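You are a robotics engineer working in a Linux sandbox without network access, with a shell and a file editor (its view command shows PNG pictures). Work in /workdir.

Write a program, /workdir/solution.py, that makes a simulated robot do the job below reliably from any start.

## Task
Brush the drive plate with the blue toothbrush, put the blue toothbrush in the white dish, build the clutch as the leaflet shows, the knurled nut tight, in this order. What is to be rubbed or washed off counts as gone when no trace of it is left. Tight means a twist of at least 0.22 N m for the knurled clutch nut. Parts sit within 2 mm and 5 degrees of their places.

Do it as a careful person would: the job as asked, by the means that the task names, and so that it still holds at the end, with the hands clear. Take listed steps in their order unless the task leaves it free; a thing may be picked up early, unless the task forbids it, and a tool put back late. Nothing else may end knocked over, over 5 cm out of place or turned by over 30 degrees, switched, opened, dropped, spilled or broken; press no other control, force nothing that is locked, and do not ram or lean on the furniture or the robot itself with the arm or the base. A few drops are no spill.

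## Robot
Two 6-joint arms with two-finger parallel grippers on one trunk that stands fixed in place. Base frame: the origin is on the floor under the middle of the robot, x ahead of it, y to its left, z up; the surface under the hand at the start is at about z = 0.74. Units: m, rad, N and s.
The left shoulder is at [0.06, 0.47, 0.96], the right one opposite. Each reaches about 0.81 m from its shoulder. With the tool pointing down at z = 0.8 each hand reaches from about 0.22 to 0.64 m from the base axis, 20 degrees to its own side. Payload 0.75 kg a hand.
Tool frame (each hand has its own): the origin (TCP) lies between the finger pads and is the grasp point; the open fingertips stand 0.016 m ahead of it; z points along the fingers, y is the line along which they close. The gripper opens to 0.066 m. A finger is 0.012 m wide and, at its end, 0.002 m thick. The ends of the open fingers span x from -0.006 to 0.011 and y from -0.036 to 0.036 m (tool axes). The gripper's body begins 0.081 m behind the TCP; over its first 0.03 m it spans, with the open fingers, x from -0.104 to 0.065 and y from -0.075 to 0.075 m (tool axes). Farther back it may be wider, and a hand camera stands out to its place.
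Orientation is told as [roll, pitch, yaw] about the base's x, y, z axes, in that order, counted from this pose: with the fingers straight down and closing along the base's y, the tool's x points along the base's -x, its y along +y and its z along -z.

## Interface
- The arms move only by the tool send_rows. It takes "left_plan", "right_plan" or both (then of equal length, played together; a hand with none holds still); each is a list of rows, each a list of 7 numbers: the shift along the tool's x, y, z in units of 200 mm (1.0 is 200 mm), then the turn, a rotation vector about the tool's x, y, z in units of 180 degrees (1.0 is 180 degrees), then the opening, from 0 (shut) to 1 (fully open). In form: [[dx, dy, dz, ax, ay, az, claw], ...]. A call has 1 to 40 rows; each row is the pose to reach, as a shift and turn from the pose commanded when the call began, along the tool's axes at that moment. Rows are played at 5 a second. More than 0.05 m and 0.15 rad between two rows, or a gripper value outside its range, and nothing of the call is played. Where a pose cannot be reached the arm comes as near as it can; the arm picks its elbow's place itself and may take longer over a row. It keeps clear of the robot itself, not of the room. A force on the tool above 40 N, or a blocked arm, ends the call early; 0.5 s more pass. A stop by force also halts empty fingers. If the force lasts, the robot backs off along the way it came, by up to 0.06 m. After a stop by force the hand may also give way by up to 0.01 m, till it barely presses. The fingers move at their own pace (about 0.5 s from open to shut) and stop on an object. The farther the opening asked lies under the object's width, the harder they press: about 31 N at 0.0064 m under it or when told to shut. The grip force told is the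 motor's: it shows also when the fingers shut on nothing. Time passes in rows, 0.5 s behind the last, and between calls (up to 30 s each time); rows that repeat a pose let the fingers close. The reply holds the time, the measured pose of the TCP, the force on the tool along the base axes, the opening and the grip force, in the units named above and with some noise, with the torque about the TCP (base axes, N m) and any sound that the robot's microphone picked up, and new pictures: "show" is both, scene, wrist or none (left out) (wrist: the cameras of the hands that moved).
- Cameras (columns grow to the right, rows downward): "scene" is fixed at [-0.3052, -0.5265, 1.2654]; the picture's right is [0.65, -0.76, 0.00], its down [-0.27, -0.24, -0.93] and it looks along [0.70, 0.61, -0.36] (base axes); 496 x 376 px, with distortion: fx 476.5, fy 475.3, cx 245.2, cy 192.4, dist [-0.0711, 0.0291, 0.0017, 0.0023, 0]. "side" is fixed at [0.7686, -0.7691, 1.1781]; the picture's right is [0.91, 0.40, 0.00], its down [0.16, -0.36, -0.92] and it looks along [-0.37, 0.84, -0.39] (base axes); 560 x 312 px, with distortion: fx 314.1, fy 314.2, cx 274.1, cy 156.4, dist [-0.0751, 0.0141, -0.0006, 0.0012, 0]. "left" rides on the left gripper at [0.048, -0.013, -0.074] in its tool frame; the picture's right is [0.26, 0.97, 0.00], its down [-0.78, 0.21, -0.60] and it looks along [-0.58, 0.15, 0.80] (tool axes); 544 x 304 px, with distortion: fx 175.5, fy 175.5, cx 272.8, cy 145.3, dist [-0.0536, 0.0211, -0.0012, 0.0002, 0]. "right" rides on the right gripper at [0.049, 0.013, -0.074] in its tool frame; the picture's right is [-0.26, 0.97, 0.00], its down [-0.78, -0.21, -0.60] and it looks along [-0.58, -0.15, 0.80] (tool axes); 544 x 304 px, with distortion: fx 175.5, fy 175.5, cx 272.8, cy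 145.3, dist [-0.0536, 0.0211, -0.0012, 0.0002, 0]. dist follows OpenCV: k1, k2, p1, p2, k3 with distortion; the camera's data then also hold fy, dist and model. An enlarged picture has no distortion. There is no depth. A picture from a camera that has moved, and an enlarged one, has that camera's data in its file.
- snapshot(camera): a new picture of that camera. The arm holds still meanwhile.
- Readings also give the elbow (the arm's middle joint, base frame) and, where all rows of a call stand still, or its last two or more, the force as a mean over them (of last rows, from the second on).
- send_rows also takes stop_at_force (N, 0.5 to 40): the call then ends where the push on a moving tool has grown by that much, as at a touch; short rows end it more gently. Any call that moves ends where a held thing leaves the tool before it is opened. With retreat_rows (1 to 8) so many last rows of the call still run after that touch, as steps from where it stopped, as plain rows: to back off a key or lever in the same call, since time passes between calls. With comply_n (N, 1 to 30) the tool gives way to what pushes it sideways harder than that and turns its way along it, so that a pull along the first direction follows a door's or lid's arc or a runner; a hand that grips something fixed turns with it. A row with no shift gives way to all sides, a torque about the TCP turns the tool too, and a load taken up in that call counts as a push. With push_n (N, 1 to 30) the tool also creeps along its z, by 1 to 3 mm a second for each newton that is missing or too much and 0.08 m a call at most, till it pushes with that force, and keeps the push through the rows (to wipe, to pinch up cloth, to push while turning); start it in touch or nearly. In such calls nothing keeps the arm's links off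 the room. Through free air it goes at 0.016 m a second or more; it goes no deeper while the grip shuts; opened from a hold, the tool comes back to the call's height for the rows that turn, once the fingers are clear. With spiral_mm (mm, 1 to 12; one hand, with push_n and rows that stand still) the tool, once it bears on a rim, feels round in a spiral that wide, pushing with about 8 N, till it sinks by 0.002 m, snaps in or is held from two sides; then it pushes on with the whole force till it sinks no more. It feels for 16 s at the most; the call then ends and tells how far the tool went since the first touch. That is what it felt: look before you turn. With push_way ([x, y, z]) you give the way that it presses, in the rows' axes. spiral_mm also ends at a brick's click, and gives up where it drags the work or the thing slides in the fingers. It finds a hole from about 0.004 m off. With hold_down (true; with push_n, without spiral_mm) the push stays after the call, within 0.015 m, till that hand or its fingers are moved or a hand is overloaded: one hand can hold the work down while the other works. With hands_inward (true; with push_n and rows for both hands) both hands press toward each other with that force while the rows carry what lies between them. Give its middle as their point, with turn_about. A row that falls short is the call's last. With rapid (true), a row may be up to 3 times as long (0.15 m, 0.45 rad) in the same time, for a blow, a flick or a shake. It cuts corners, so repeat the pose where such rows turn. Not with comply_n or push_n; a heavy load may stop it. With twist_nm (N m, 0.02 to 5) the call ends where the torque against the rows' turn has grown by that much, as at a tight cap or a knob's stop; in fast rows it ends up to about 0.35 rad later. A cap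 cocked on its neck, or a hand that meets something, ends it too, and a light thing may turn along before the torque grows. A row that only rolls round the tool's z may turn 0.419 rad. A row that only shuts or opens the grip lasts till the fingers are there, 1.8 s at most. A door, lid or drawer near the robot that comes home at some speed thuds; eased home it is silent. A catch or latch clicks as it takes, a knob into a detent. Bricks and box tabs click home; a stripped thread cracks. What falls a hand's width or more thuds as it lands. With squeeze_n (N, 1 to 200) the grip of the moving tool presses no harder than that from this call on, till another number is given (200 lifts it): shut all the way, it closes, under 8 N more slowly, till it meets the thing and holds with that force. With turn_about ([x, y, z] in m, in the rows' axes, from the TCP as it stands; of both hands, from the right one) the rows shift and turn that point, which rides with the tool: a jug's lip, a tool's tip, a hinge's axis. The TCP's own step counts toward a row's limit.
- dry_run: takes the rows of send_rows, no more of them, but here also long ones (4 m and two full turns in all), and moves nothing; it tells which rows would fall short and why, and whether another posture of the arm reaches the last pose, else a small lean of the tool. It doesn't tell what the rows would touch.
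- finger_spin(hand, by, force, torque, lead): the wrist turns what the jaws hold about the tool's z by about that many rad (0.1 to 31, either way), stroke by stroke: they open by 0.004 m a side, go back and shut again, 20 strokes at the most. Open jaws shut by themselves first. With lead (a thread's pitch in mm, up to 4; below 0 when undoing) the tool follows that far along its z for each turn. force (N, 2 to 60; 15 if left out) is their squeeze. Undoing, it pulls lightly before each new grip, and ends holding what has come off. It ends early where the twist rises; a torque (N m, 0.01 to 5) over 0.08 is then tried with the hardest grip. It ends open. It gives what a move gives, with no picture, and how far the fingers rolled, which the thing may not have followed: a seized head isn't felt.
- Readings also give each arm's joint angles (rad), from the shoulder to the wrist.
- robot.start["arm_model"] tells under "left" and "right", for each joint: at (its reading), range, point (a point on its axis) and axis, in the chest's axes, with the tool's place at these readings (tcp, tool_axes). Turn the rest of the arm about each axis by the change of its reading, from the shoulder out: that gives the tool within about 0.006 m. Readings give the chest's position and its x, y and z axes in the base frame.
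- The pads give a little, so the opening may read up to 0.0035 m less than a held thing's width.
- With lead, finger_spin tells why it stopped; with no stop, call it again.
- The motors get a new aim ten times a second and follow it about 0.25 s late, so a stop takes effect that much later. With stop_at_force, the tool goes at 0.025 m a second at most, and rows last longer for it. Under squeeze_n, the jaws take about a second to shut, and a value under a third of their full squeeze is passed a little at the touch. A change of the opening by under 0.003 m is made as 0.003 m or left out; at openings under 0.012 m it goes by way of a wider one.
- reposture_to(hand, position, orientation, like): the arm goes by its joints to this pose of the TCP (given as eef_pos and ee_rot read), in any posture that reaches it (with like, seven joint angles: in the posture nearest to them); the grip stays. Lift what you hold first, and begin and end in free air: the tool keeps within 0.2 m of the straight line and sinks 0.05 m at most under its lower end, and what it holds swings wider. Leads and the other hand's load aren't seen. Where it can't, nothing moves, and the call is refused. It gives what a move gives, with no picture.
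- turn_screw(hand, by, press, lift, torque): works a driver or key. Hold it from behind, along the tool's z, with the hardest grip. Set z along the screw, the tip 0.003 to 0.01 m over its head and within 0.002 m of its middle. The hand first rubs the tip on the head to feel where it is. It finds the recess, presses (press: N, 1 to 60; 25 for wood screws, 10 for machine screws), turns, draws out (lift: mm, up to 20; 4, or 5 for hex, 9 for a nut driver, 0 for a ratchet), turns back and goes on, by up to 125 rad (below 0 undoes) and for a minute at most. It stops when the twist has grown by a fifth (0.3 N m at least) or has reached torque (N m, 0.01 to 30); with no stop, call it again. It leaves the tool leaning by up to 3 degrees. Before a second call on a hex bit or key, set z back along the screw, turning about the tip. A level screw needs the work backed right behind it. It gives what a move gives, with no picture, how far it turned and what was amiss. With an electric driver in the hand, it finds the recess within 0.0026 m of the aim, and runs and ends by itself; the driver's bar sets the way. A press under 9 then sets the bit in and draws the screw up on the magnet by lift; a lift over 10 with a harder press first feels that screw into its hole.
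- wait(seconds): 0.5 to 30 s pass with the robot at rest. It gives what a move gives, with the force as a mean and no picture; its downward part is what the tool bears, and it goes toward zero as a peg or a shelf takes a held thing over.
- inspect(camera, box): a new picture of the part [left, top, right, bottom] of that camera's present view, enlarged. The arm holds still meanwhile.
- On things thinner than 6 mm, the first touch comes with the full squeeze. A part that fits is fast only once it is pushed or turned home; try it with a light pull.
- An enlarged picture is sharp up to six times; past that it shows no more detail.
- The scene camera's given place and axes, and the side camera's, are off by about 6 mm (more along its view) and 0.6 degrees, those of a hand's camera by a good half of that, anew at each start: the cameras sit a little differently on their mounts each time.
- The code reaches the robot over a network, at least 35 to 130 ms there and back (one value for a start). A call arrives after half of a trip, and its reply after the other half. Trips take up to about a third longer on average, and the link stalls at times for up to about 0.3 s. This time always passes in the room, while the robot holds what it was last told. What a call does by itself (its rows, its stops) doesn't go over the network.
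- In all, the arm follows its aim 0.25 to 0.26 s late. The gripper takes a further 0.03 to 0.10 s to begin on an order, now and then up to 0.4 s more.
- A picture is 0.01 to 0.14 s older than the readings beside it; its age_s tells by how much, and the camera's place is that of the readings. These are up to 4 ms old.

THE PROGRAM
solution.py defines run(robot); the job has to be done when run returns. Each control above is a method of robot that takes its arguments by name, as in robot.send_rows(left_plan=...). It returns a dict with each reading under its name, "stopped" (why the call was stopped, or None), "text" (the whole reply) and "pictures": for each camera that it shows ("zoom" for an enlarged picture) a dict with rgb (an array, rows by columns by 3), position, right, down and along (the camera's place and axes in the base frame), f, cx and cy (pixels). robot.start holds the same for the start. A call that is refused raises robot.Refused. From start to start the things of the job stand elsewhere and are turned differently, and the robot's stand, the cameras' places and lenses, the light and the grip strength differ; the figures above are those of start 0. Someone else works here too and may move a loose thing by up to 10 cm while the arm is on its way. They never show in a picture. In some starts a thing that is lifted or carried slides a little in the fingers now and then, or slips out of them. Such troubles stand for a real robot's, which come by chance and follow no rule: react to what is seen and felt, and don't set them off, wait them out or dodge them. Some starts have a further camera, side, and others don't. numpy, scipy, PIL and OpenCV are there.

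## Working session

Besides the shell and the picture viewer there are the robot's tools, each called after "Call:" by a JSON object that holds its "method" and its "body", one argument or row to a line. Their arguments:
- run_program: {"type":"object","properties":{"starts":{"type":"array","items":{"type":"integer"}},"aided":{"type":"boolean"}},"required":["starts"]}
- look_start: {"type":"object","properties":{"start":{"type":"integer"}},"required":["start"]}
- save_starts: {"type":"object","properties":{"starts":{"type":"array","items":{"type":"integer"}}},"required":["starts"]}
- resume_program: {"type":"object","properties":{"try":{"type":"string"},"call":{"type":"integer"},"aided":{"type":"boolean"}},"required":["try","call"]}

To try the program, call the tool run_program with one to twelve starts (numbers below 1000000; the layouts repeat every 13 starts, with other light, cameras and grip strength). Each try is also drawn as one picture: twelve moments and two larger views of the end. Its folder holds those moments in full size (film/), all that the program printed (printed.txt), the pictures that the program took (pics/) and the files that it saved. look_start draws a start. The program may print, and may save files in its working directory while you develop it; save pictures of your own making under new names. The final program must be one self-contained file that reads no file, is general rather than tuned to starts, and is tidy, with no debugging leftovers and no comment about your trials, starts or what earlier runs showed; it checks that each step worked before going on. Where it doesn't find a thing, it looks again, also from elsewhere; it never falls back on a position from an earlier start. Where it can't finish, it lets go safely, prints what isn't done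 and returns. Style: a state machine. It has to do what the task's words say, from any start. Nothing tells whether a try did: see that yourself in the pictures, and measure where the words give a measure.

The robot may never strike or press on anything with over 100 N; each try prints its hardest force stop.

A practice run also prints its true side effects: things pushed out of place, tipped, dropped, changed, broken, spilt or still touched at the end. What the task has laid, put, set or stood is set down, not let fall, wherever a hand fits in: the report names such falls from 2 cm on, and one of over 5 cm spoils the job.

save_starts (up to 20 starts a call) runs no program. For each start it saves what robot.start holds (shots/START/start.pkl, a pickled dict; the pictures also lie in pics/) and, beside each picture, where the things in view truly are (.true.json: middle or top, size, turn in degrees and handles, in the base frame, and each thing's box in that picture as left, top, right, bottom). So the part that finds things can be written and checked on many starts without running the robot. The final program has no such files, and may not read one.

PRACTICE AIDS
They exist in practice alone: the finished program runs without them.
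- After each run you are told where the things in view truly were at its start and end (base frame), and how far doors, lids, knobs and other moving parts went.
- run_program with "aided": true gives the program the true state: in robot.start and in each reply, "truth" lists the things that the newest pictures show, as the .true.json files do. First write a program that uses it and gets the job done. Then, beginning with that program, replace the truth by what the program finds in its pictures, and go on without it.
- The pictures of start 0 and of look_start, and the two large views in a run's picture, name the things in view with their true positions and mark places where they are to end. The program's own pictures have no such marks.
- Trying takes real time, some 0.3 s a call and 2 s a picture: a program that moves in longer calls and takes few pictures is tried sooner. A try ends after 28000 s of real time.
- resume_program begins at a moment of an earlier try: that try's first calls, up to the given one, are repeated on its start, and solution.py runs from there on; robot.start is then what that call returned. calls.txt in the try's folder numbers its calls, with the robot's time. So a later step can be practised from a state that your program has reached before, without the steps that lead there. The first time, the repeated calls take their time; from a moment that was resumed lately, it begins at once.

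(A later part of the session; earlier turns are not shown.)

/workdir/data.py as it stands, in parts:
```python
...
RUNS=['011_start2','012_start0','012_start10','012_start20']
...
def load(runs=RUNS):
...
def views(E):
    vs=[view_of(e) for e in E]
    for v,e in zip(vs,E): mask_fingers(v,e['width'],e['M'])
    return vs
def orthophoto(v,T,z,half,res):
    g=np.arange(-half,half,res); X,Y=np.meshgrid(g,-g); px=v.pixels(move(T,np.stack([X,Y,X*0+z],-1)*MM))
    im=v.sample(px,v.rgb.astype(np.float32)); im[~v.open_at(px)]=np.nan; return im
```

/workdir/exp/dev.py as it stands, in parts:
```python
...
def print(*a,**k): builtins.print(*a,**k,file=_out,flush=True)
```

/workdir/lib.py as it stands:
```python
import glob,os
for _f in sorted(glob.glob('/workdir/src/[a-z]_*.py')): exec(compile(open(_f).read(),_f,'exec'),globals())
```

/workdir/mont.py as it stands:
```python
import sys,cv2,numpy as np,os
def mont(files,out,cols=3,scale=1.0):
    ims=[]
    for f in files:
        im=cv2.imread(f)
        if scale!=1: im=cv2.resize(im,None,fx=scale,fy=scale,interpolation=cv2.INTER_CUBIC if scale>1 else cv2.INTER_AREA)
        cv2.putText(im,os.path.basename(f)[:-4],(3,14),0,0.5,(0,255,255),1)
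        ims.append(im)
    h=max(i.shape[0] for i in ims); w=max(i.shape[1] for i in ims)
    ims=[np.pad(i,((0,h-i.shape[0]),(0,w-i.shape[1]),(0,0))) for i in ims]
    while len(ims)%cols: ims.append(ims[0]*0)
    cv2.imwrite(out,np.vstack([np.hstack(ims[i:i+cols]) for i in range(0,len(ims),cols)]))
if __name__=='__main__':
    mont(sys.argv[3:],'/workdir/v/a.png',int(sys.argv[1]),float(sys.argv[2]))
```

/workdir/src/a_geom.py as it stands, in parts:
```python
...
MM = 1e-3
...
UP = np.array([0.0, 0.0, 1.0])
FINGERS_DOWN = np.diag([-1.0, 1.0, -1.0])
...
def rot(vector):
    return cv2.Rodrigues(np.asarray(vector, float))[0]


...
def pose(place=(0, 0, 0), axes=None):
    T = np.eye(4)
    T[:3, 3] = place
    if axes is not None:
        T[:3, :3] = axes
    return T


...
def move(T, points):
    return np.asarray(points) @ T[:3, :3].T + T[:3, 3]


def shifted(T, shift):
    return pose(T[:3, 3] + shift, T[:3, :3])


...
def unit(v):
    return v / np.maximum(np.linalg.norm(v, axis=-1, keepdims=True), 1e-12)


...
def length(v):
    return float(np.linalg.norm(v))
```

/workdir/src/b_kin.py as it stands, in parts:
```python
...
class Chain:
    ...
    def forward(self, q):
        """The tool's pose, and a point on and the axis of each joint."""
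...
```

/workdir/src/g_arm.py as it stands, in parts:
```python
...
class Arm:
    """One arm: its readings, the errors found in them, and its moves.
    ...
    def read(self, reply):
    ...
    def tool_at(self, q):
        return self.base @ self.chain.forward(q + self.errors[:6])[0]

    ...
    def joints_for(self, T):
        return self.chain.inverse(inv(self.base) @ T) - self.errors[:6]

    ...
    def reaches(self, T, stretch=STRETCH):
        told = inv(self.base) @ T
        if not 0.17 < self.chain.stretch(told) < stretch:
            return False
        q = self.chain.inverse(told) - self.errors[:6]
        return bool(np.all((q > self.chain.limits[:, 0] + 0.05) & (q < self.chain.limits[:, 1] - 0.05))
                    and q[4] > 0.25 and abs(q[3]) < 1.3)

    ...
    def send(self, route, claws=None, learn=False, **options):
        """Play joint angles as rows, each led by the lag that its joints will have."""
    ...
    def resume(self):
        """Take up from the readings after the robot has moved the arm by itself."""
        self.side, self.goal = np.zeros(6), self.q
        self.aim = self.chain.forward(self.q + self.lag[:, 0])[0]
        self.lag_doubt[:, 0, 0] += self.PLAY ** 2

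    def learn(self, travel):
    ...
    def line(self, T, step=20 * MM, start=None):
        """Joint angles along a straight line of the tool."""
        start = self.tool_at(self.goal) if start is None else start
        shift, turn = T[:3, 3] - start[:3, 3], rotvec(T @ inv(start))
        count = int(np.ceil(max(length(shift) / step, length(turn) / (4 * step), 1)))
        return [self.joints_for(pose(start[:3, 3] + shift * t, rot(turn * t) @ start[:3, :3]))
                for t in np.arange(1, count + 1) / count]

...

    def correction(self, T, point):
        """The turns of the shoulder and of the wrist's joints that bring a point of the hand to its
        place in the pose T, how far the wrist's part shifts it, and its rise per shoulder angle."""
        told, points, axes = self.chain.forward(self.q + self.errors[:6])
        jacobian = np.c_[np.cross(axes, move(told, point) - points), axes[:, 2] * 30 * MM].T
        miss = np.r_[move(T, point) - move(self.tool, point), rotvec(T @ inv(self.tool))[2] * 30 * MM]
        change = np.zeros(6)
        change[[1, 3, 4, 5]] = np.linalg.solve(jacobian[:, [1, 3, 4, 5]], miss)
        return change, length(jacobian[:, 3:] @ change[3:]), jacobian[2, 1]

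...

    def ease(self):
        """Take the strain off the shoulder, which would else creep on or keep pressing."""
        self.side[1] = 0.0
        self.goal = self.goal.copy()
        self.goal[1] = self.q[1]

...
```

```bash
cd /workdir; python3 mont.py 3 0.8 runs/003_start10/pics/00[3-8]_*.png runs/003_start10/pics/01[456]_*.png; python3 -c "
import json
d=json.load(open('shots/0/pics/000_right.true.json')); print(type(d), d.keys() if isinstance(d,dict) else len(d))
"; cat runs/003_start10/calls.txt | head -30
```

```text
<class 'dict'> dict_keys(['time_s', 'things'])
1 2.2 s send_rows
2 3.3 s send_rows
3 3.4 s snapshot
4 3.6 s inspect
5 3.7 s inspect
6 3.9 s inspect
7 4.0 s inspect
8 4.2 s inspect
9 6.6 s send_rows
10 7.7 s send_rows
11 10.2 s send_rows
12 11.0 s send_rows
13 11.2 s snapshot
14 11.3 s inspect
15 11.5 s inspect
16 13.0 s send_rows
17 14.1 s send_rows
18 14.2 s snapshot
19 14.4 s inspect
20 14.5 s inspect
```

View /workdir/v/a.png

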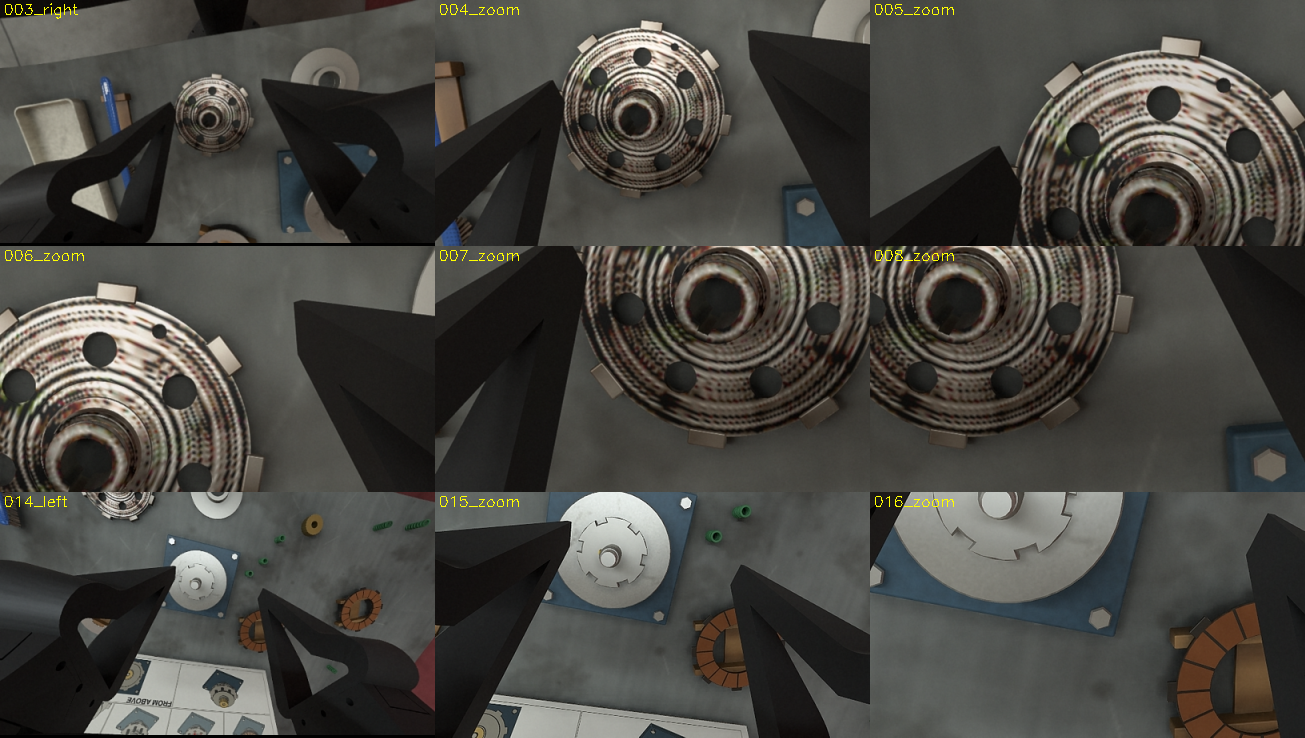

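```bash
cd /workdir; cat data.py; cat ortho.py | head -40; ls v; ls runs/012_start0 runs/011_start2 runs/015_start2 | head -150
```

```text
from bundle import *
import pickle,inspect
np.set_printoptions(precision=2,suppress=True,linewidth=170)
RUNS=['011_start2','012_start0','012_start10','012_start20']
def view_of(e):
    t=e['told']; v=View(dict(rgb=e['rgb'],f=e['f'],cx=e['c'][0],cy=e['c'][1],position=t[:3,3],right=t[:3,0],down=t[:3,1],along=t[:3,2])); v.q=e['q']; return v
def load(runs=RUNS):
    out=[]
    for r in runs:
        log,moves,model=pickle.load(open(f'runs/{r}/log.pkl','rb')); mount={}
        for e in log:
            e['run']=r; e['model']=model[e['hand']]
            if e['tag']=='fingers': mount[e['hand']]=inv(e['T'])
            e['M']=mount[e['hand']]; out.append(e)
    return out
def views(E):
    vs=[view_of(e) for e in E]
    for v,e in zip(vs,E): mask_fingers(v,e['width'],e['M'])
    return vs
def orthophoto(v,T,z,half,res):
    g=np.arange(-half,half,res); X,Y=np.meshgrid(g,-g); px=v.pixels(move(T,np.stack([X,Y,X*0+z],-1)*MM))
    im=v.sample(px,v.rgb.astype(np.float32)); im[~v.open_at(px)]=np.nan; return im
import numpy as np,cv2
def projd(p,X):
    d=np.asarray(X)-p['position']; x=d@p['right']; y=d@p['down']; z=d@p['along']
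    x=x/z;y=y/z
    if 'dist' in p:
        k1,k2,p1,p2,k3=p['dist']; r2=x*x+y*y; s=1+k1*r2+k2*r2*r2
        x,y=x*s+2*p1*x*y+p2*(r2+2*x*x), y*s+p1*(r2+2*y*y)+2*p2*x*y
    return np.stack([p['cx']+p['f']*x,p['cy']+p.get('fy',p['f'])*y],-1)
def ortho(p,z,xr=(0.2,0.85),yr=(-0.5,0.75),res=0.002):
    xs=np.arange(xr[1],xr[0],-res); ys=np.arange(yr[1],yr[0],-res)
    X,Y=np.meshgrid(xs,ys,indexing='ij')
    uv=projd(p,np.stack([X,Y,X*0+z],-1)).astype(np.float32)
    return cv2.remap(p['rgb'],uv[...,0],uv[...,1],cv2.INTER_CUBIC)
def back(p,uv,z):
    d=p['right']*(uv[0]-p['cx'])/p['f']+p['down']*(uv[1]-p['cy'])/p['f']+p['along']
    return p['position']+d*(z-p['position'][2])/d[2]
a.png
runs/011_start2:
calls.txt
film
film.png
log.pkl
pics
printed.txt
solution.py

runs/012_start0:
calls.txt
film
film.png
log.pkl
out.txt
pics
printed.txt
solution.py

runs/015_start2:
calls.txt
d001_jig.png
d002_jig.png
d003_jig.png
d004_jig.png
d005_jig.png
d006_frictiondisc.png
d007_frictiondisc.png
d008_heldfrictiondisc.png
d009_heldfrictiondisc.png
d010_target.png
d011_heldfrictiondisc.png
d012_target.png
d013_frictiondisc.png
d014_steeldisc.png
d015_steeldisc.png
d016_heldsteeldisc.png
d017_heldsteeldisc.png
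d018_target.png
d019_heldsteeldisc.png
d020_target.png
d021_steeldisc.png
d022_frictiondisc.png
d023_frictiondisc.png
d024_heldfrictiondisc.png
d025_heldfrictiondisc.png
d026_target.png
d027_heldfrictiondisc.png
d028_target.png
d029_frictiondisc.png
d030_driveplate.png
d031_driveplate.png
d032_helddriveplate.png
d033_helddriveplate.png
d034_target.png
d035_driveplate.png
d036_spring.png
d037_spring.png
d038_heldspring.png
d039_heldspring.png
d040_target.png
d041_heldspring.png
d042_target.png
d043_spring.png
d044_spring.png
d045_heldspring.png
d046_heldspring.png
d047_target.png
d048_heldspring.png
d049_target.png
d050_spring.png
d051_spring.png
d052_heldspring.png
d053_heldspring.png
d054_target.png
d055_heldspring.png
d056_target.png
d057_spring.png
d058_spring.png
d059_heldspring.png
d060_heldspring.png
d061_target.png
d062_heldspring.png
d063_target.png
d064_spring.png
d065_spring.png
d066_heldspring.png
d067_heldspring.png
d068_target.png
d069_heldspring.png
d070_target.png
d071_spring.png
d072_spring.png
d073_heldspring.png
d074_heldspring.png
d075_target.png
d076_heldspring.png
d077_target.png
d078_springcover.png
d079_springcover.png
d080_heldspringcover.png
d081_heldspringcover.png
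d082_target.png
d083_knurlednut.png
d084_knurlednut.png
d085_heldknurlednut.png
d086_heldknurlednut.png
d087_target.png
d088_jig.png
film
film.png
log.pkl
out.txt
pics
printed.txt
solution.py
```

```bash
cd /workdir; cat > o1.py <<'E'
from data import *
import warnings; warnings.simplefilter('ignore')
E=[e for e in load() if 'plate' in e['tag']]; vs=views(E); ims=[]
for r in RUNS:
    o=[orthophoto(v,e['T'],6.15,66,.3) for v,e in zip(vs,E) if e['run']==r]
    print(r,len(o)); ims.append(np.nan_to_num(np.nanmedian(o,0)))
cv2.imwrite('v/a.png',np.hstack(ims[:3])[:,:,::-1].clip(0,255)*1.2)
E
python3 o1.py
```

```text
011_start2 13
012_start0 13
012_start10 13
012_start20 13[ WARN:0@2.499] global loadsave.cpp:1063 imwrite_ Unsupported depth image for selected encoder is fallbacked to CV_8U.
```

View /workdir/v/a.png

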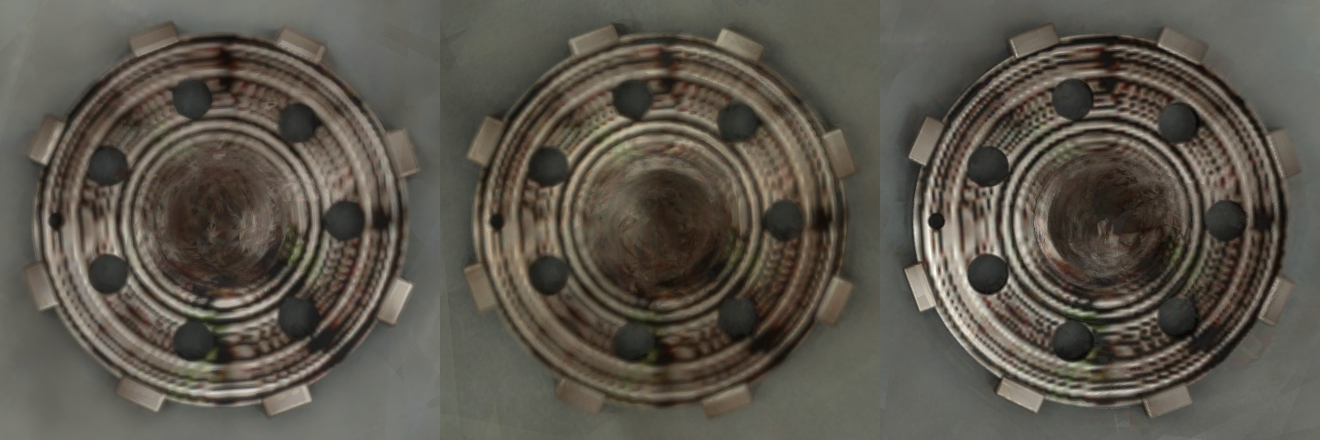

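```bash
cd /workdir; python3 mont.py 3 0.8 runs/005_start8/pics/0*_zoom.png; cat runs/005_start8/printed.txt | head -20
```

```text
go left [0.25 0.65 1.1 ] err mm [-2.1 -0.8 -5.3] deg [-1.1 -0.2  0.1] [-2.8, -1.6, -2.4] None
go right [ 0.33 -0.45  1.05] err mm [ 1.4  1.2 -3.1] deg [ 0.4  0.2 -0. ] [4.2, -0.3, 1.6] None
go right [ 0.33 -0.45  1.05] err mm [-0.9 -1.1 -1.6] deg [ 0.4  0.5 -0. ] [2.4, 0.3, -0.7] None
[ 0.1805 -0.8689  1.1159] [ 0.2802  0.9107 -0.3037]
go right [ 0.36 -0.33  0.93] err mm [ 0.  -1.6  4.1] deg [-0.4 -0.7  0.1] [-1.7, -0.7, 1.0] None
go right [ 0.36 -0.33  0.93] err mm [-1.   1.  -0.2] deg [0.1 0.2 0.2] [-3.0, -1.3, 0.5] None
go right [ 0.36 -0.33  0.93] err mm [ 0.1  0.5 -0.3] deg [ 0.1 -0.  -0.3] [-1.3, -0.7, 1.4] None
go right [ 0.36 -0.33  0.93] err mm [ 0.9 -1.2 -0.2] deg [-0.1 -0.1  0. ] [-1.2, -0.5, 0.3] None
go right [ 0.36 -0.33  0.93] err mm [ 0.8 -0.2  0.1] deg [-0.1 -0.1 -0.2] [-2.7, -1.9, 0.1] None
go right [ 0.36 -0.33  0.93] err mm [-0.1  0.2  0.2] deg [ 0.1  0.2 -0.4] [0.4, 0.5, 1.0] None
go right [ 0.36 -0.33  0.93] err mm [0.8 0.8 0.1] deg [ 0.1 -0.2  0.5] [1.2, 0.9, 0.5] None
go right [ 0.36 -0.33  0.93] err mm [ 0.4  0.5 -0.3] deg [-0.  -0.1  0.2] [2.7, 0.9, 0.7] None
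go right [ 0.36 -0.33  0.93] err mm [-1.6 -0.6 -0.4] deg [-0.1  0.6 -0.3] [1.3, 0.2, -0.3] None
```

View /workdir/v/a.png

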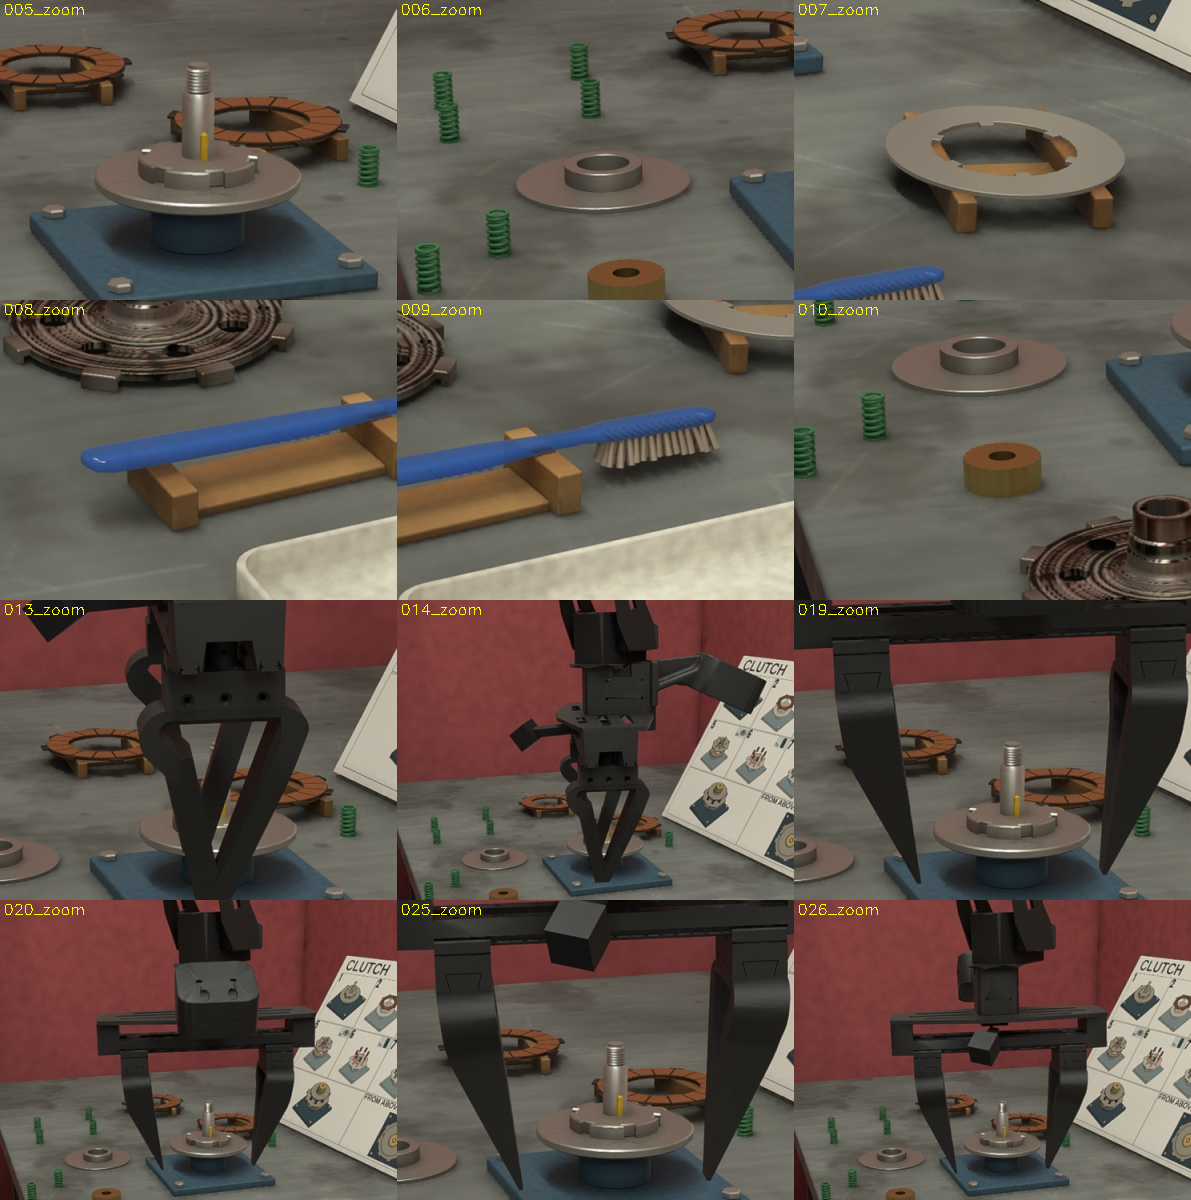

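```bash
cd /workdir; python3 - <<'E'
s=open('src/g_arm.py').read()
a=s.index('    def correction(self'); b=s.index('    def ease(self')
new='''    def landing(self, T, point):
        """Were the shoulder alone to sink a point of the hand to its height in the pose T:
        the shoulder's turn, the height that it sinks, and by what it would miss its place."""
        told, points, axes = self.chain.forward(self.q + self.errors[:6])
        way = np.cross(axes[1], move(told, point) - points[1])
        miss = move(T, point) - move(self.tool, point)
        turn = miss[2] / way[2]
        return turn, -miss[2], miss - way * turn

    def hover(self, T, point, above, within=0.4 * MM, side=1):
        """Stop this far above a pose, so that the shoulder alone can sink the rest of the way.
        The joints stick, so each is brought there from one side, in ever smaller steps."""
        outward = unit(np.r_[(T[:3, 3] - self.chain.shoulder)[:2], 0])
        ways = np.array([outward, side * np.cross(UP, outward)])
        for attempt in range(3):
            start = shifted(T, UP * (above + 2 * MM) - outward * (2.5 * MM - 0.4 * above) - ways[1] * 1.5 * MM)
            route = self.line(shifted(start, (UP - outward - ways[1]) * 1.5 * MM), 8 * MM)
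            if not self.send(route + [self.joints_for(start)] * 2, learn=True):
                return False
            for _ in range(7):
                _, height, miss = self.landing(T, point)
                short = np.r_[ways @ miss, height - above]
                if short[:2].max() < within and short[2] < 1.5 * MM:
                    break
                step = np.where(short > 0.6 * within, np.maximum(0.7 * short, 0.3 * MM), 0)
                goal = shifted(self.tool_at(self.goal), step[:2] @ ways - UP * step[2])
                if not self.send([self.joints_for(goal)] * 2):
                    return False
            if length(miss) < within * (2 + attempt) and height > 0:
                return True
        return False

    def sink(self, T, point, beyond=0.0, rows=2):
        """Go down by the shoulder alone to the height of a pose, or to aim beyond it."""
        change = np.eye(6)[1] * self.landing(shifted(T, -UP * beyond), point)[0]
        route = [self.goal + change * t for t in np.arange(1, rows + 1) / rows]
        return self.send(route + route[-1:])

'''
s=s[:a]+new+s[b:]
s=s.replace('''        self.side, self.goal = np.zeros(6), self.q
        self.aim = self.chain.forward(self.q + self.lag[:, 0])[0]
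        self.lag_doubt[:, 0, 0] += self.PLAY ** 2
''','''        self.side, self.goal, self.aim = np.zeros(6), self.q, self.told
        self.lag_doubt[:, 0, 0] += (0.3 * self.PLAY) ** 2
''')
open('src/g_arm.py','w').write(s)
E
cat > q1.py <<'E'
from lib import *
import pickle
class R: pass
r=R(); r.start=pickle.load(open('shots/0/start.pkl','rb'))
L,Rr=Arm(r,'left'),Arm(r,'right'); print(L.chain.limits, L.chain.shoulder,L.q)
def leaning(yaw,tilt): return rot(UP*yaw)@rot([0,-tilt,0])@FINGERS_DOWN
for arm,p in ((L,(.25,.52,1.02)),(L,(.27,.18,1.02)),(Rr,(.25,-.2,1.02))):
  for z in (1.0,1.04,1.08):
    for t in (-.25,-.35,-.45):
        T=pose((p[0],p[1],z),leaning(0,t)); print(arm.name,p,z,t,arm.reaches(T),arm.joints_for(T).round(2),(T@arm.mount)[:3,3].round(2))
print(r.start.keys())
E
python3 q1.py; cat runs/015_start2/printed.txt | tail -20
```

```text
[[-3.05433  3.05433]
 [-1.81514  1.22173]
 [ 0.03491  3.10669]
 [-3.05433  3.05433]
 [-1.8326   2.19911]
 [-3.05433  3.05433]] [0.06 0.47 0.96] [ 4.84345861e-01 -6.35008464e-02  1.44542491e+00 -7.33082002e-04
  1.77334374e+00  4.82410535e-01]
left (0.25, 0.52, 1.02) 1.0 -0.25 True [-0.21 -0.35  2.15 -0.05  1.59 -0.2 ] [0.22 0.51 1.08]
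left (0.25, 0.52, 1.02) 1.0 -0.35 True [-0.19 -0.28  2.11 -0.07  1.66 -0.19] [0.23 0.51 1.09]
left (0.25, 0.52, 1.02) 1.0 -0.45 True [-0.18 -0.22  2.08 -0.08  1.72 -0.17] [0.24 0.51 1.09]
left (0.25, 0.52, 1.02) 1.04 -0.25 True [-0.21 -0.37  2.04 -0.05  1.72 -0.21] [0.22 0.51 1.12]
left (0.25, 0.52, 1.02) 1.04 -0.35 True [-0.19 -0.31  2.   -0.07  1.79 -0.2 ] [0.23 0.51 1.13]
left (0.25, 0.52, 1.02) 1.04 -0.45 True [-0.18 -0.25  1.97 -0.08  1.86 -0.19] [0.24 0.51 1.13]
left (0.25, 0.52, 1.02) 1.08 -0.25 True [-0.21 -0.38  1.91 -0.05  1.86 -0.22] [0.22 0.51 1.16]
left (0.25, 0.52, 1.02) 1.08 -0.35 True [-0.19 -0.32  1.87 -0.07  1.93 -0.2 ] [0.23 0.51 1.17]
left (0.25, 0.52, 1.02) 1.08 -0.45 True [-0.18 -0.26  1.85 -0.09  2.   -0.2 ] [0.24 0.51 1.17]
left (0.27, 0.18, 1.02) 1.0 -0.25 True [0.84 0.12 1.64 0.19 1.55 0.82] [0.24 0.17 1.08]
left (0.27, 0.18, 1.02) 1.0 -0.35 True [0.81 0.16 1.6  0.25 1.62 0.79] [0.25 0.17 1.09]
left (0.27, 0.18, 1.02) 1.0 -0.45 True [0.77 0.21 1.56 0.31 1.69 0.76] [0.26 0.17 1.09]
left (0.27, 0.18, 1.02) 1.04 -0.25 True [0.84 0.1  1.53 0.19 1.68 0.84] [0.24 0.17 1.12]
left (0.27, 0.18, 1.02) 1.04 -0.35 True [0.81 0.15 1.49 0.25 1.75 0.82] [0.25 0.17 1.13]
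left (0.27, 0.18, 1.02) 1.04 -0.45 True [0.77 0.19 1.46 0.32 1.81 0.8 ] [0.26 0.17 1.13]
left (0.27, 0.18, 1.02) 1.08 -0.25 True [0.84 0.1  1.4  0.19 1.81 0.87] [0.24 0.17 1.16]
left (0.27, 0.18, 1.02) 1.08 -0.35 True [0.81 0.15 1.36 0.26 1.87 0.85] [0.25 0.17 1.17]
left (0.27, 0.18, 1.02) 1.08 -0.45 True [0.77 0.19 1.32 0.33 1.94 0.84] [0.26 0.17 1.17]
right (0.25, -0.2, 1.02) 1.0 -0.25 True [0.85 0.03 1.76 0.19 1.52 0.82] [ 0.22 -0.19  1.08]
right (0.25, -0.2, 1.02) 1.0 -0.35 True [0.81 0.07 1.72 0.25 1.59 0.78] [ 0.23 -0.19  1.09]
right (0.25, -0.2, 1.02) 1.0 -0.45 True [0.77 0.12 1.69 0.31 1.66 0.75] [ 0.24 -0.19  1.09]
right (0.25, -0.2, 1.02) 1.04 -0.25 True [0.85 0.01 1.65 0.19 1.65 0.84] [ 0.22 -0.19  1.12]
right (0.25, -0.2, 1.02) 1.04 -0.35 True [0.81 0.05 1.61 0.25 1.72 0.81] [ 0.23 -0.19  1.13]
right (0.25, -0.2, 1.02) 1.04 -0.45 True [0.77 0.1  1.58 0.32 1.78 0.79] [ 0.24 -0.19  1.13]
right (0.25, -0.2, 1.02) 1.08 -0.25 True [0.85 0.01 1.52 0.19 1.78 0.87] [ 0.22 -0.19  1.16]
right (0.25, -0.2, 1.02) 1.08 -0.35 True [0.81 0.05 1.49 0.26 1.85 0.85] [ 0.23 -0.19  1.17]
right (0.25, -0.2, 1.02) 1.08 -0.45 True [0.77 0.09 1.46 0.33 1.91 0.83] [ 0.24 -0.19  1.17]
dict_keys(['stopped', 'text', 'time', 'left_eef_pos', 'left_ee_rot', 'left_wrist_force', 'left_torque', 'left_width', 'left_gripper_force', 'left_joint angles', 'left_elbow', 'right_eef_pos', 'right_ee_rot', 'right_wrist_force', 'right_torque', 'right_width', 'right_gripper_force', 'right_joint angles', 'right_elbow', 'chest position', 'chest axes', 'pictures', 'arm_model'])
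```

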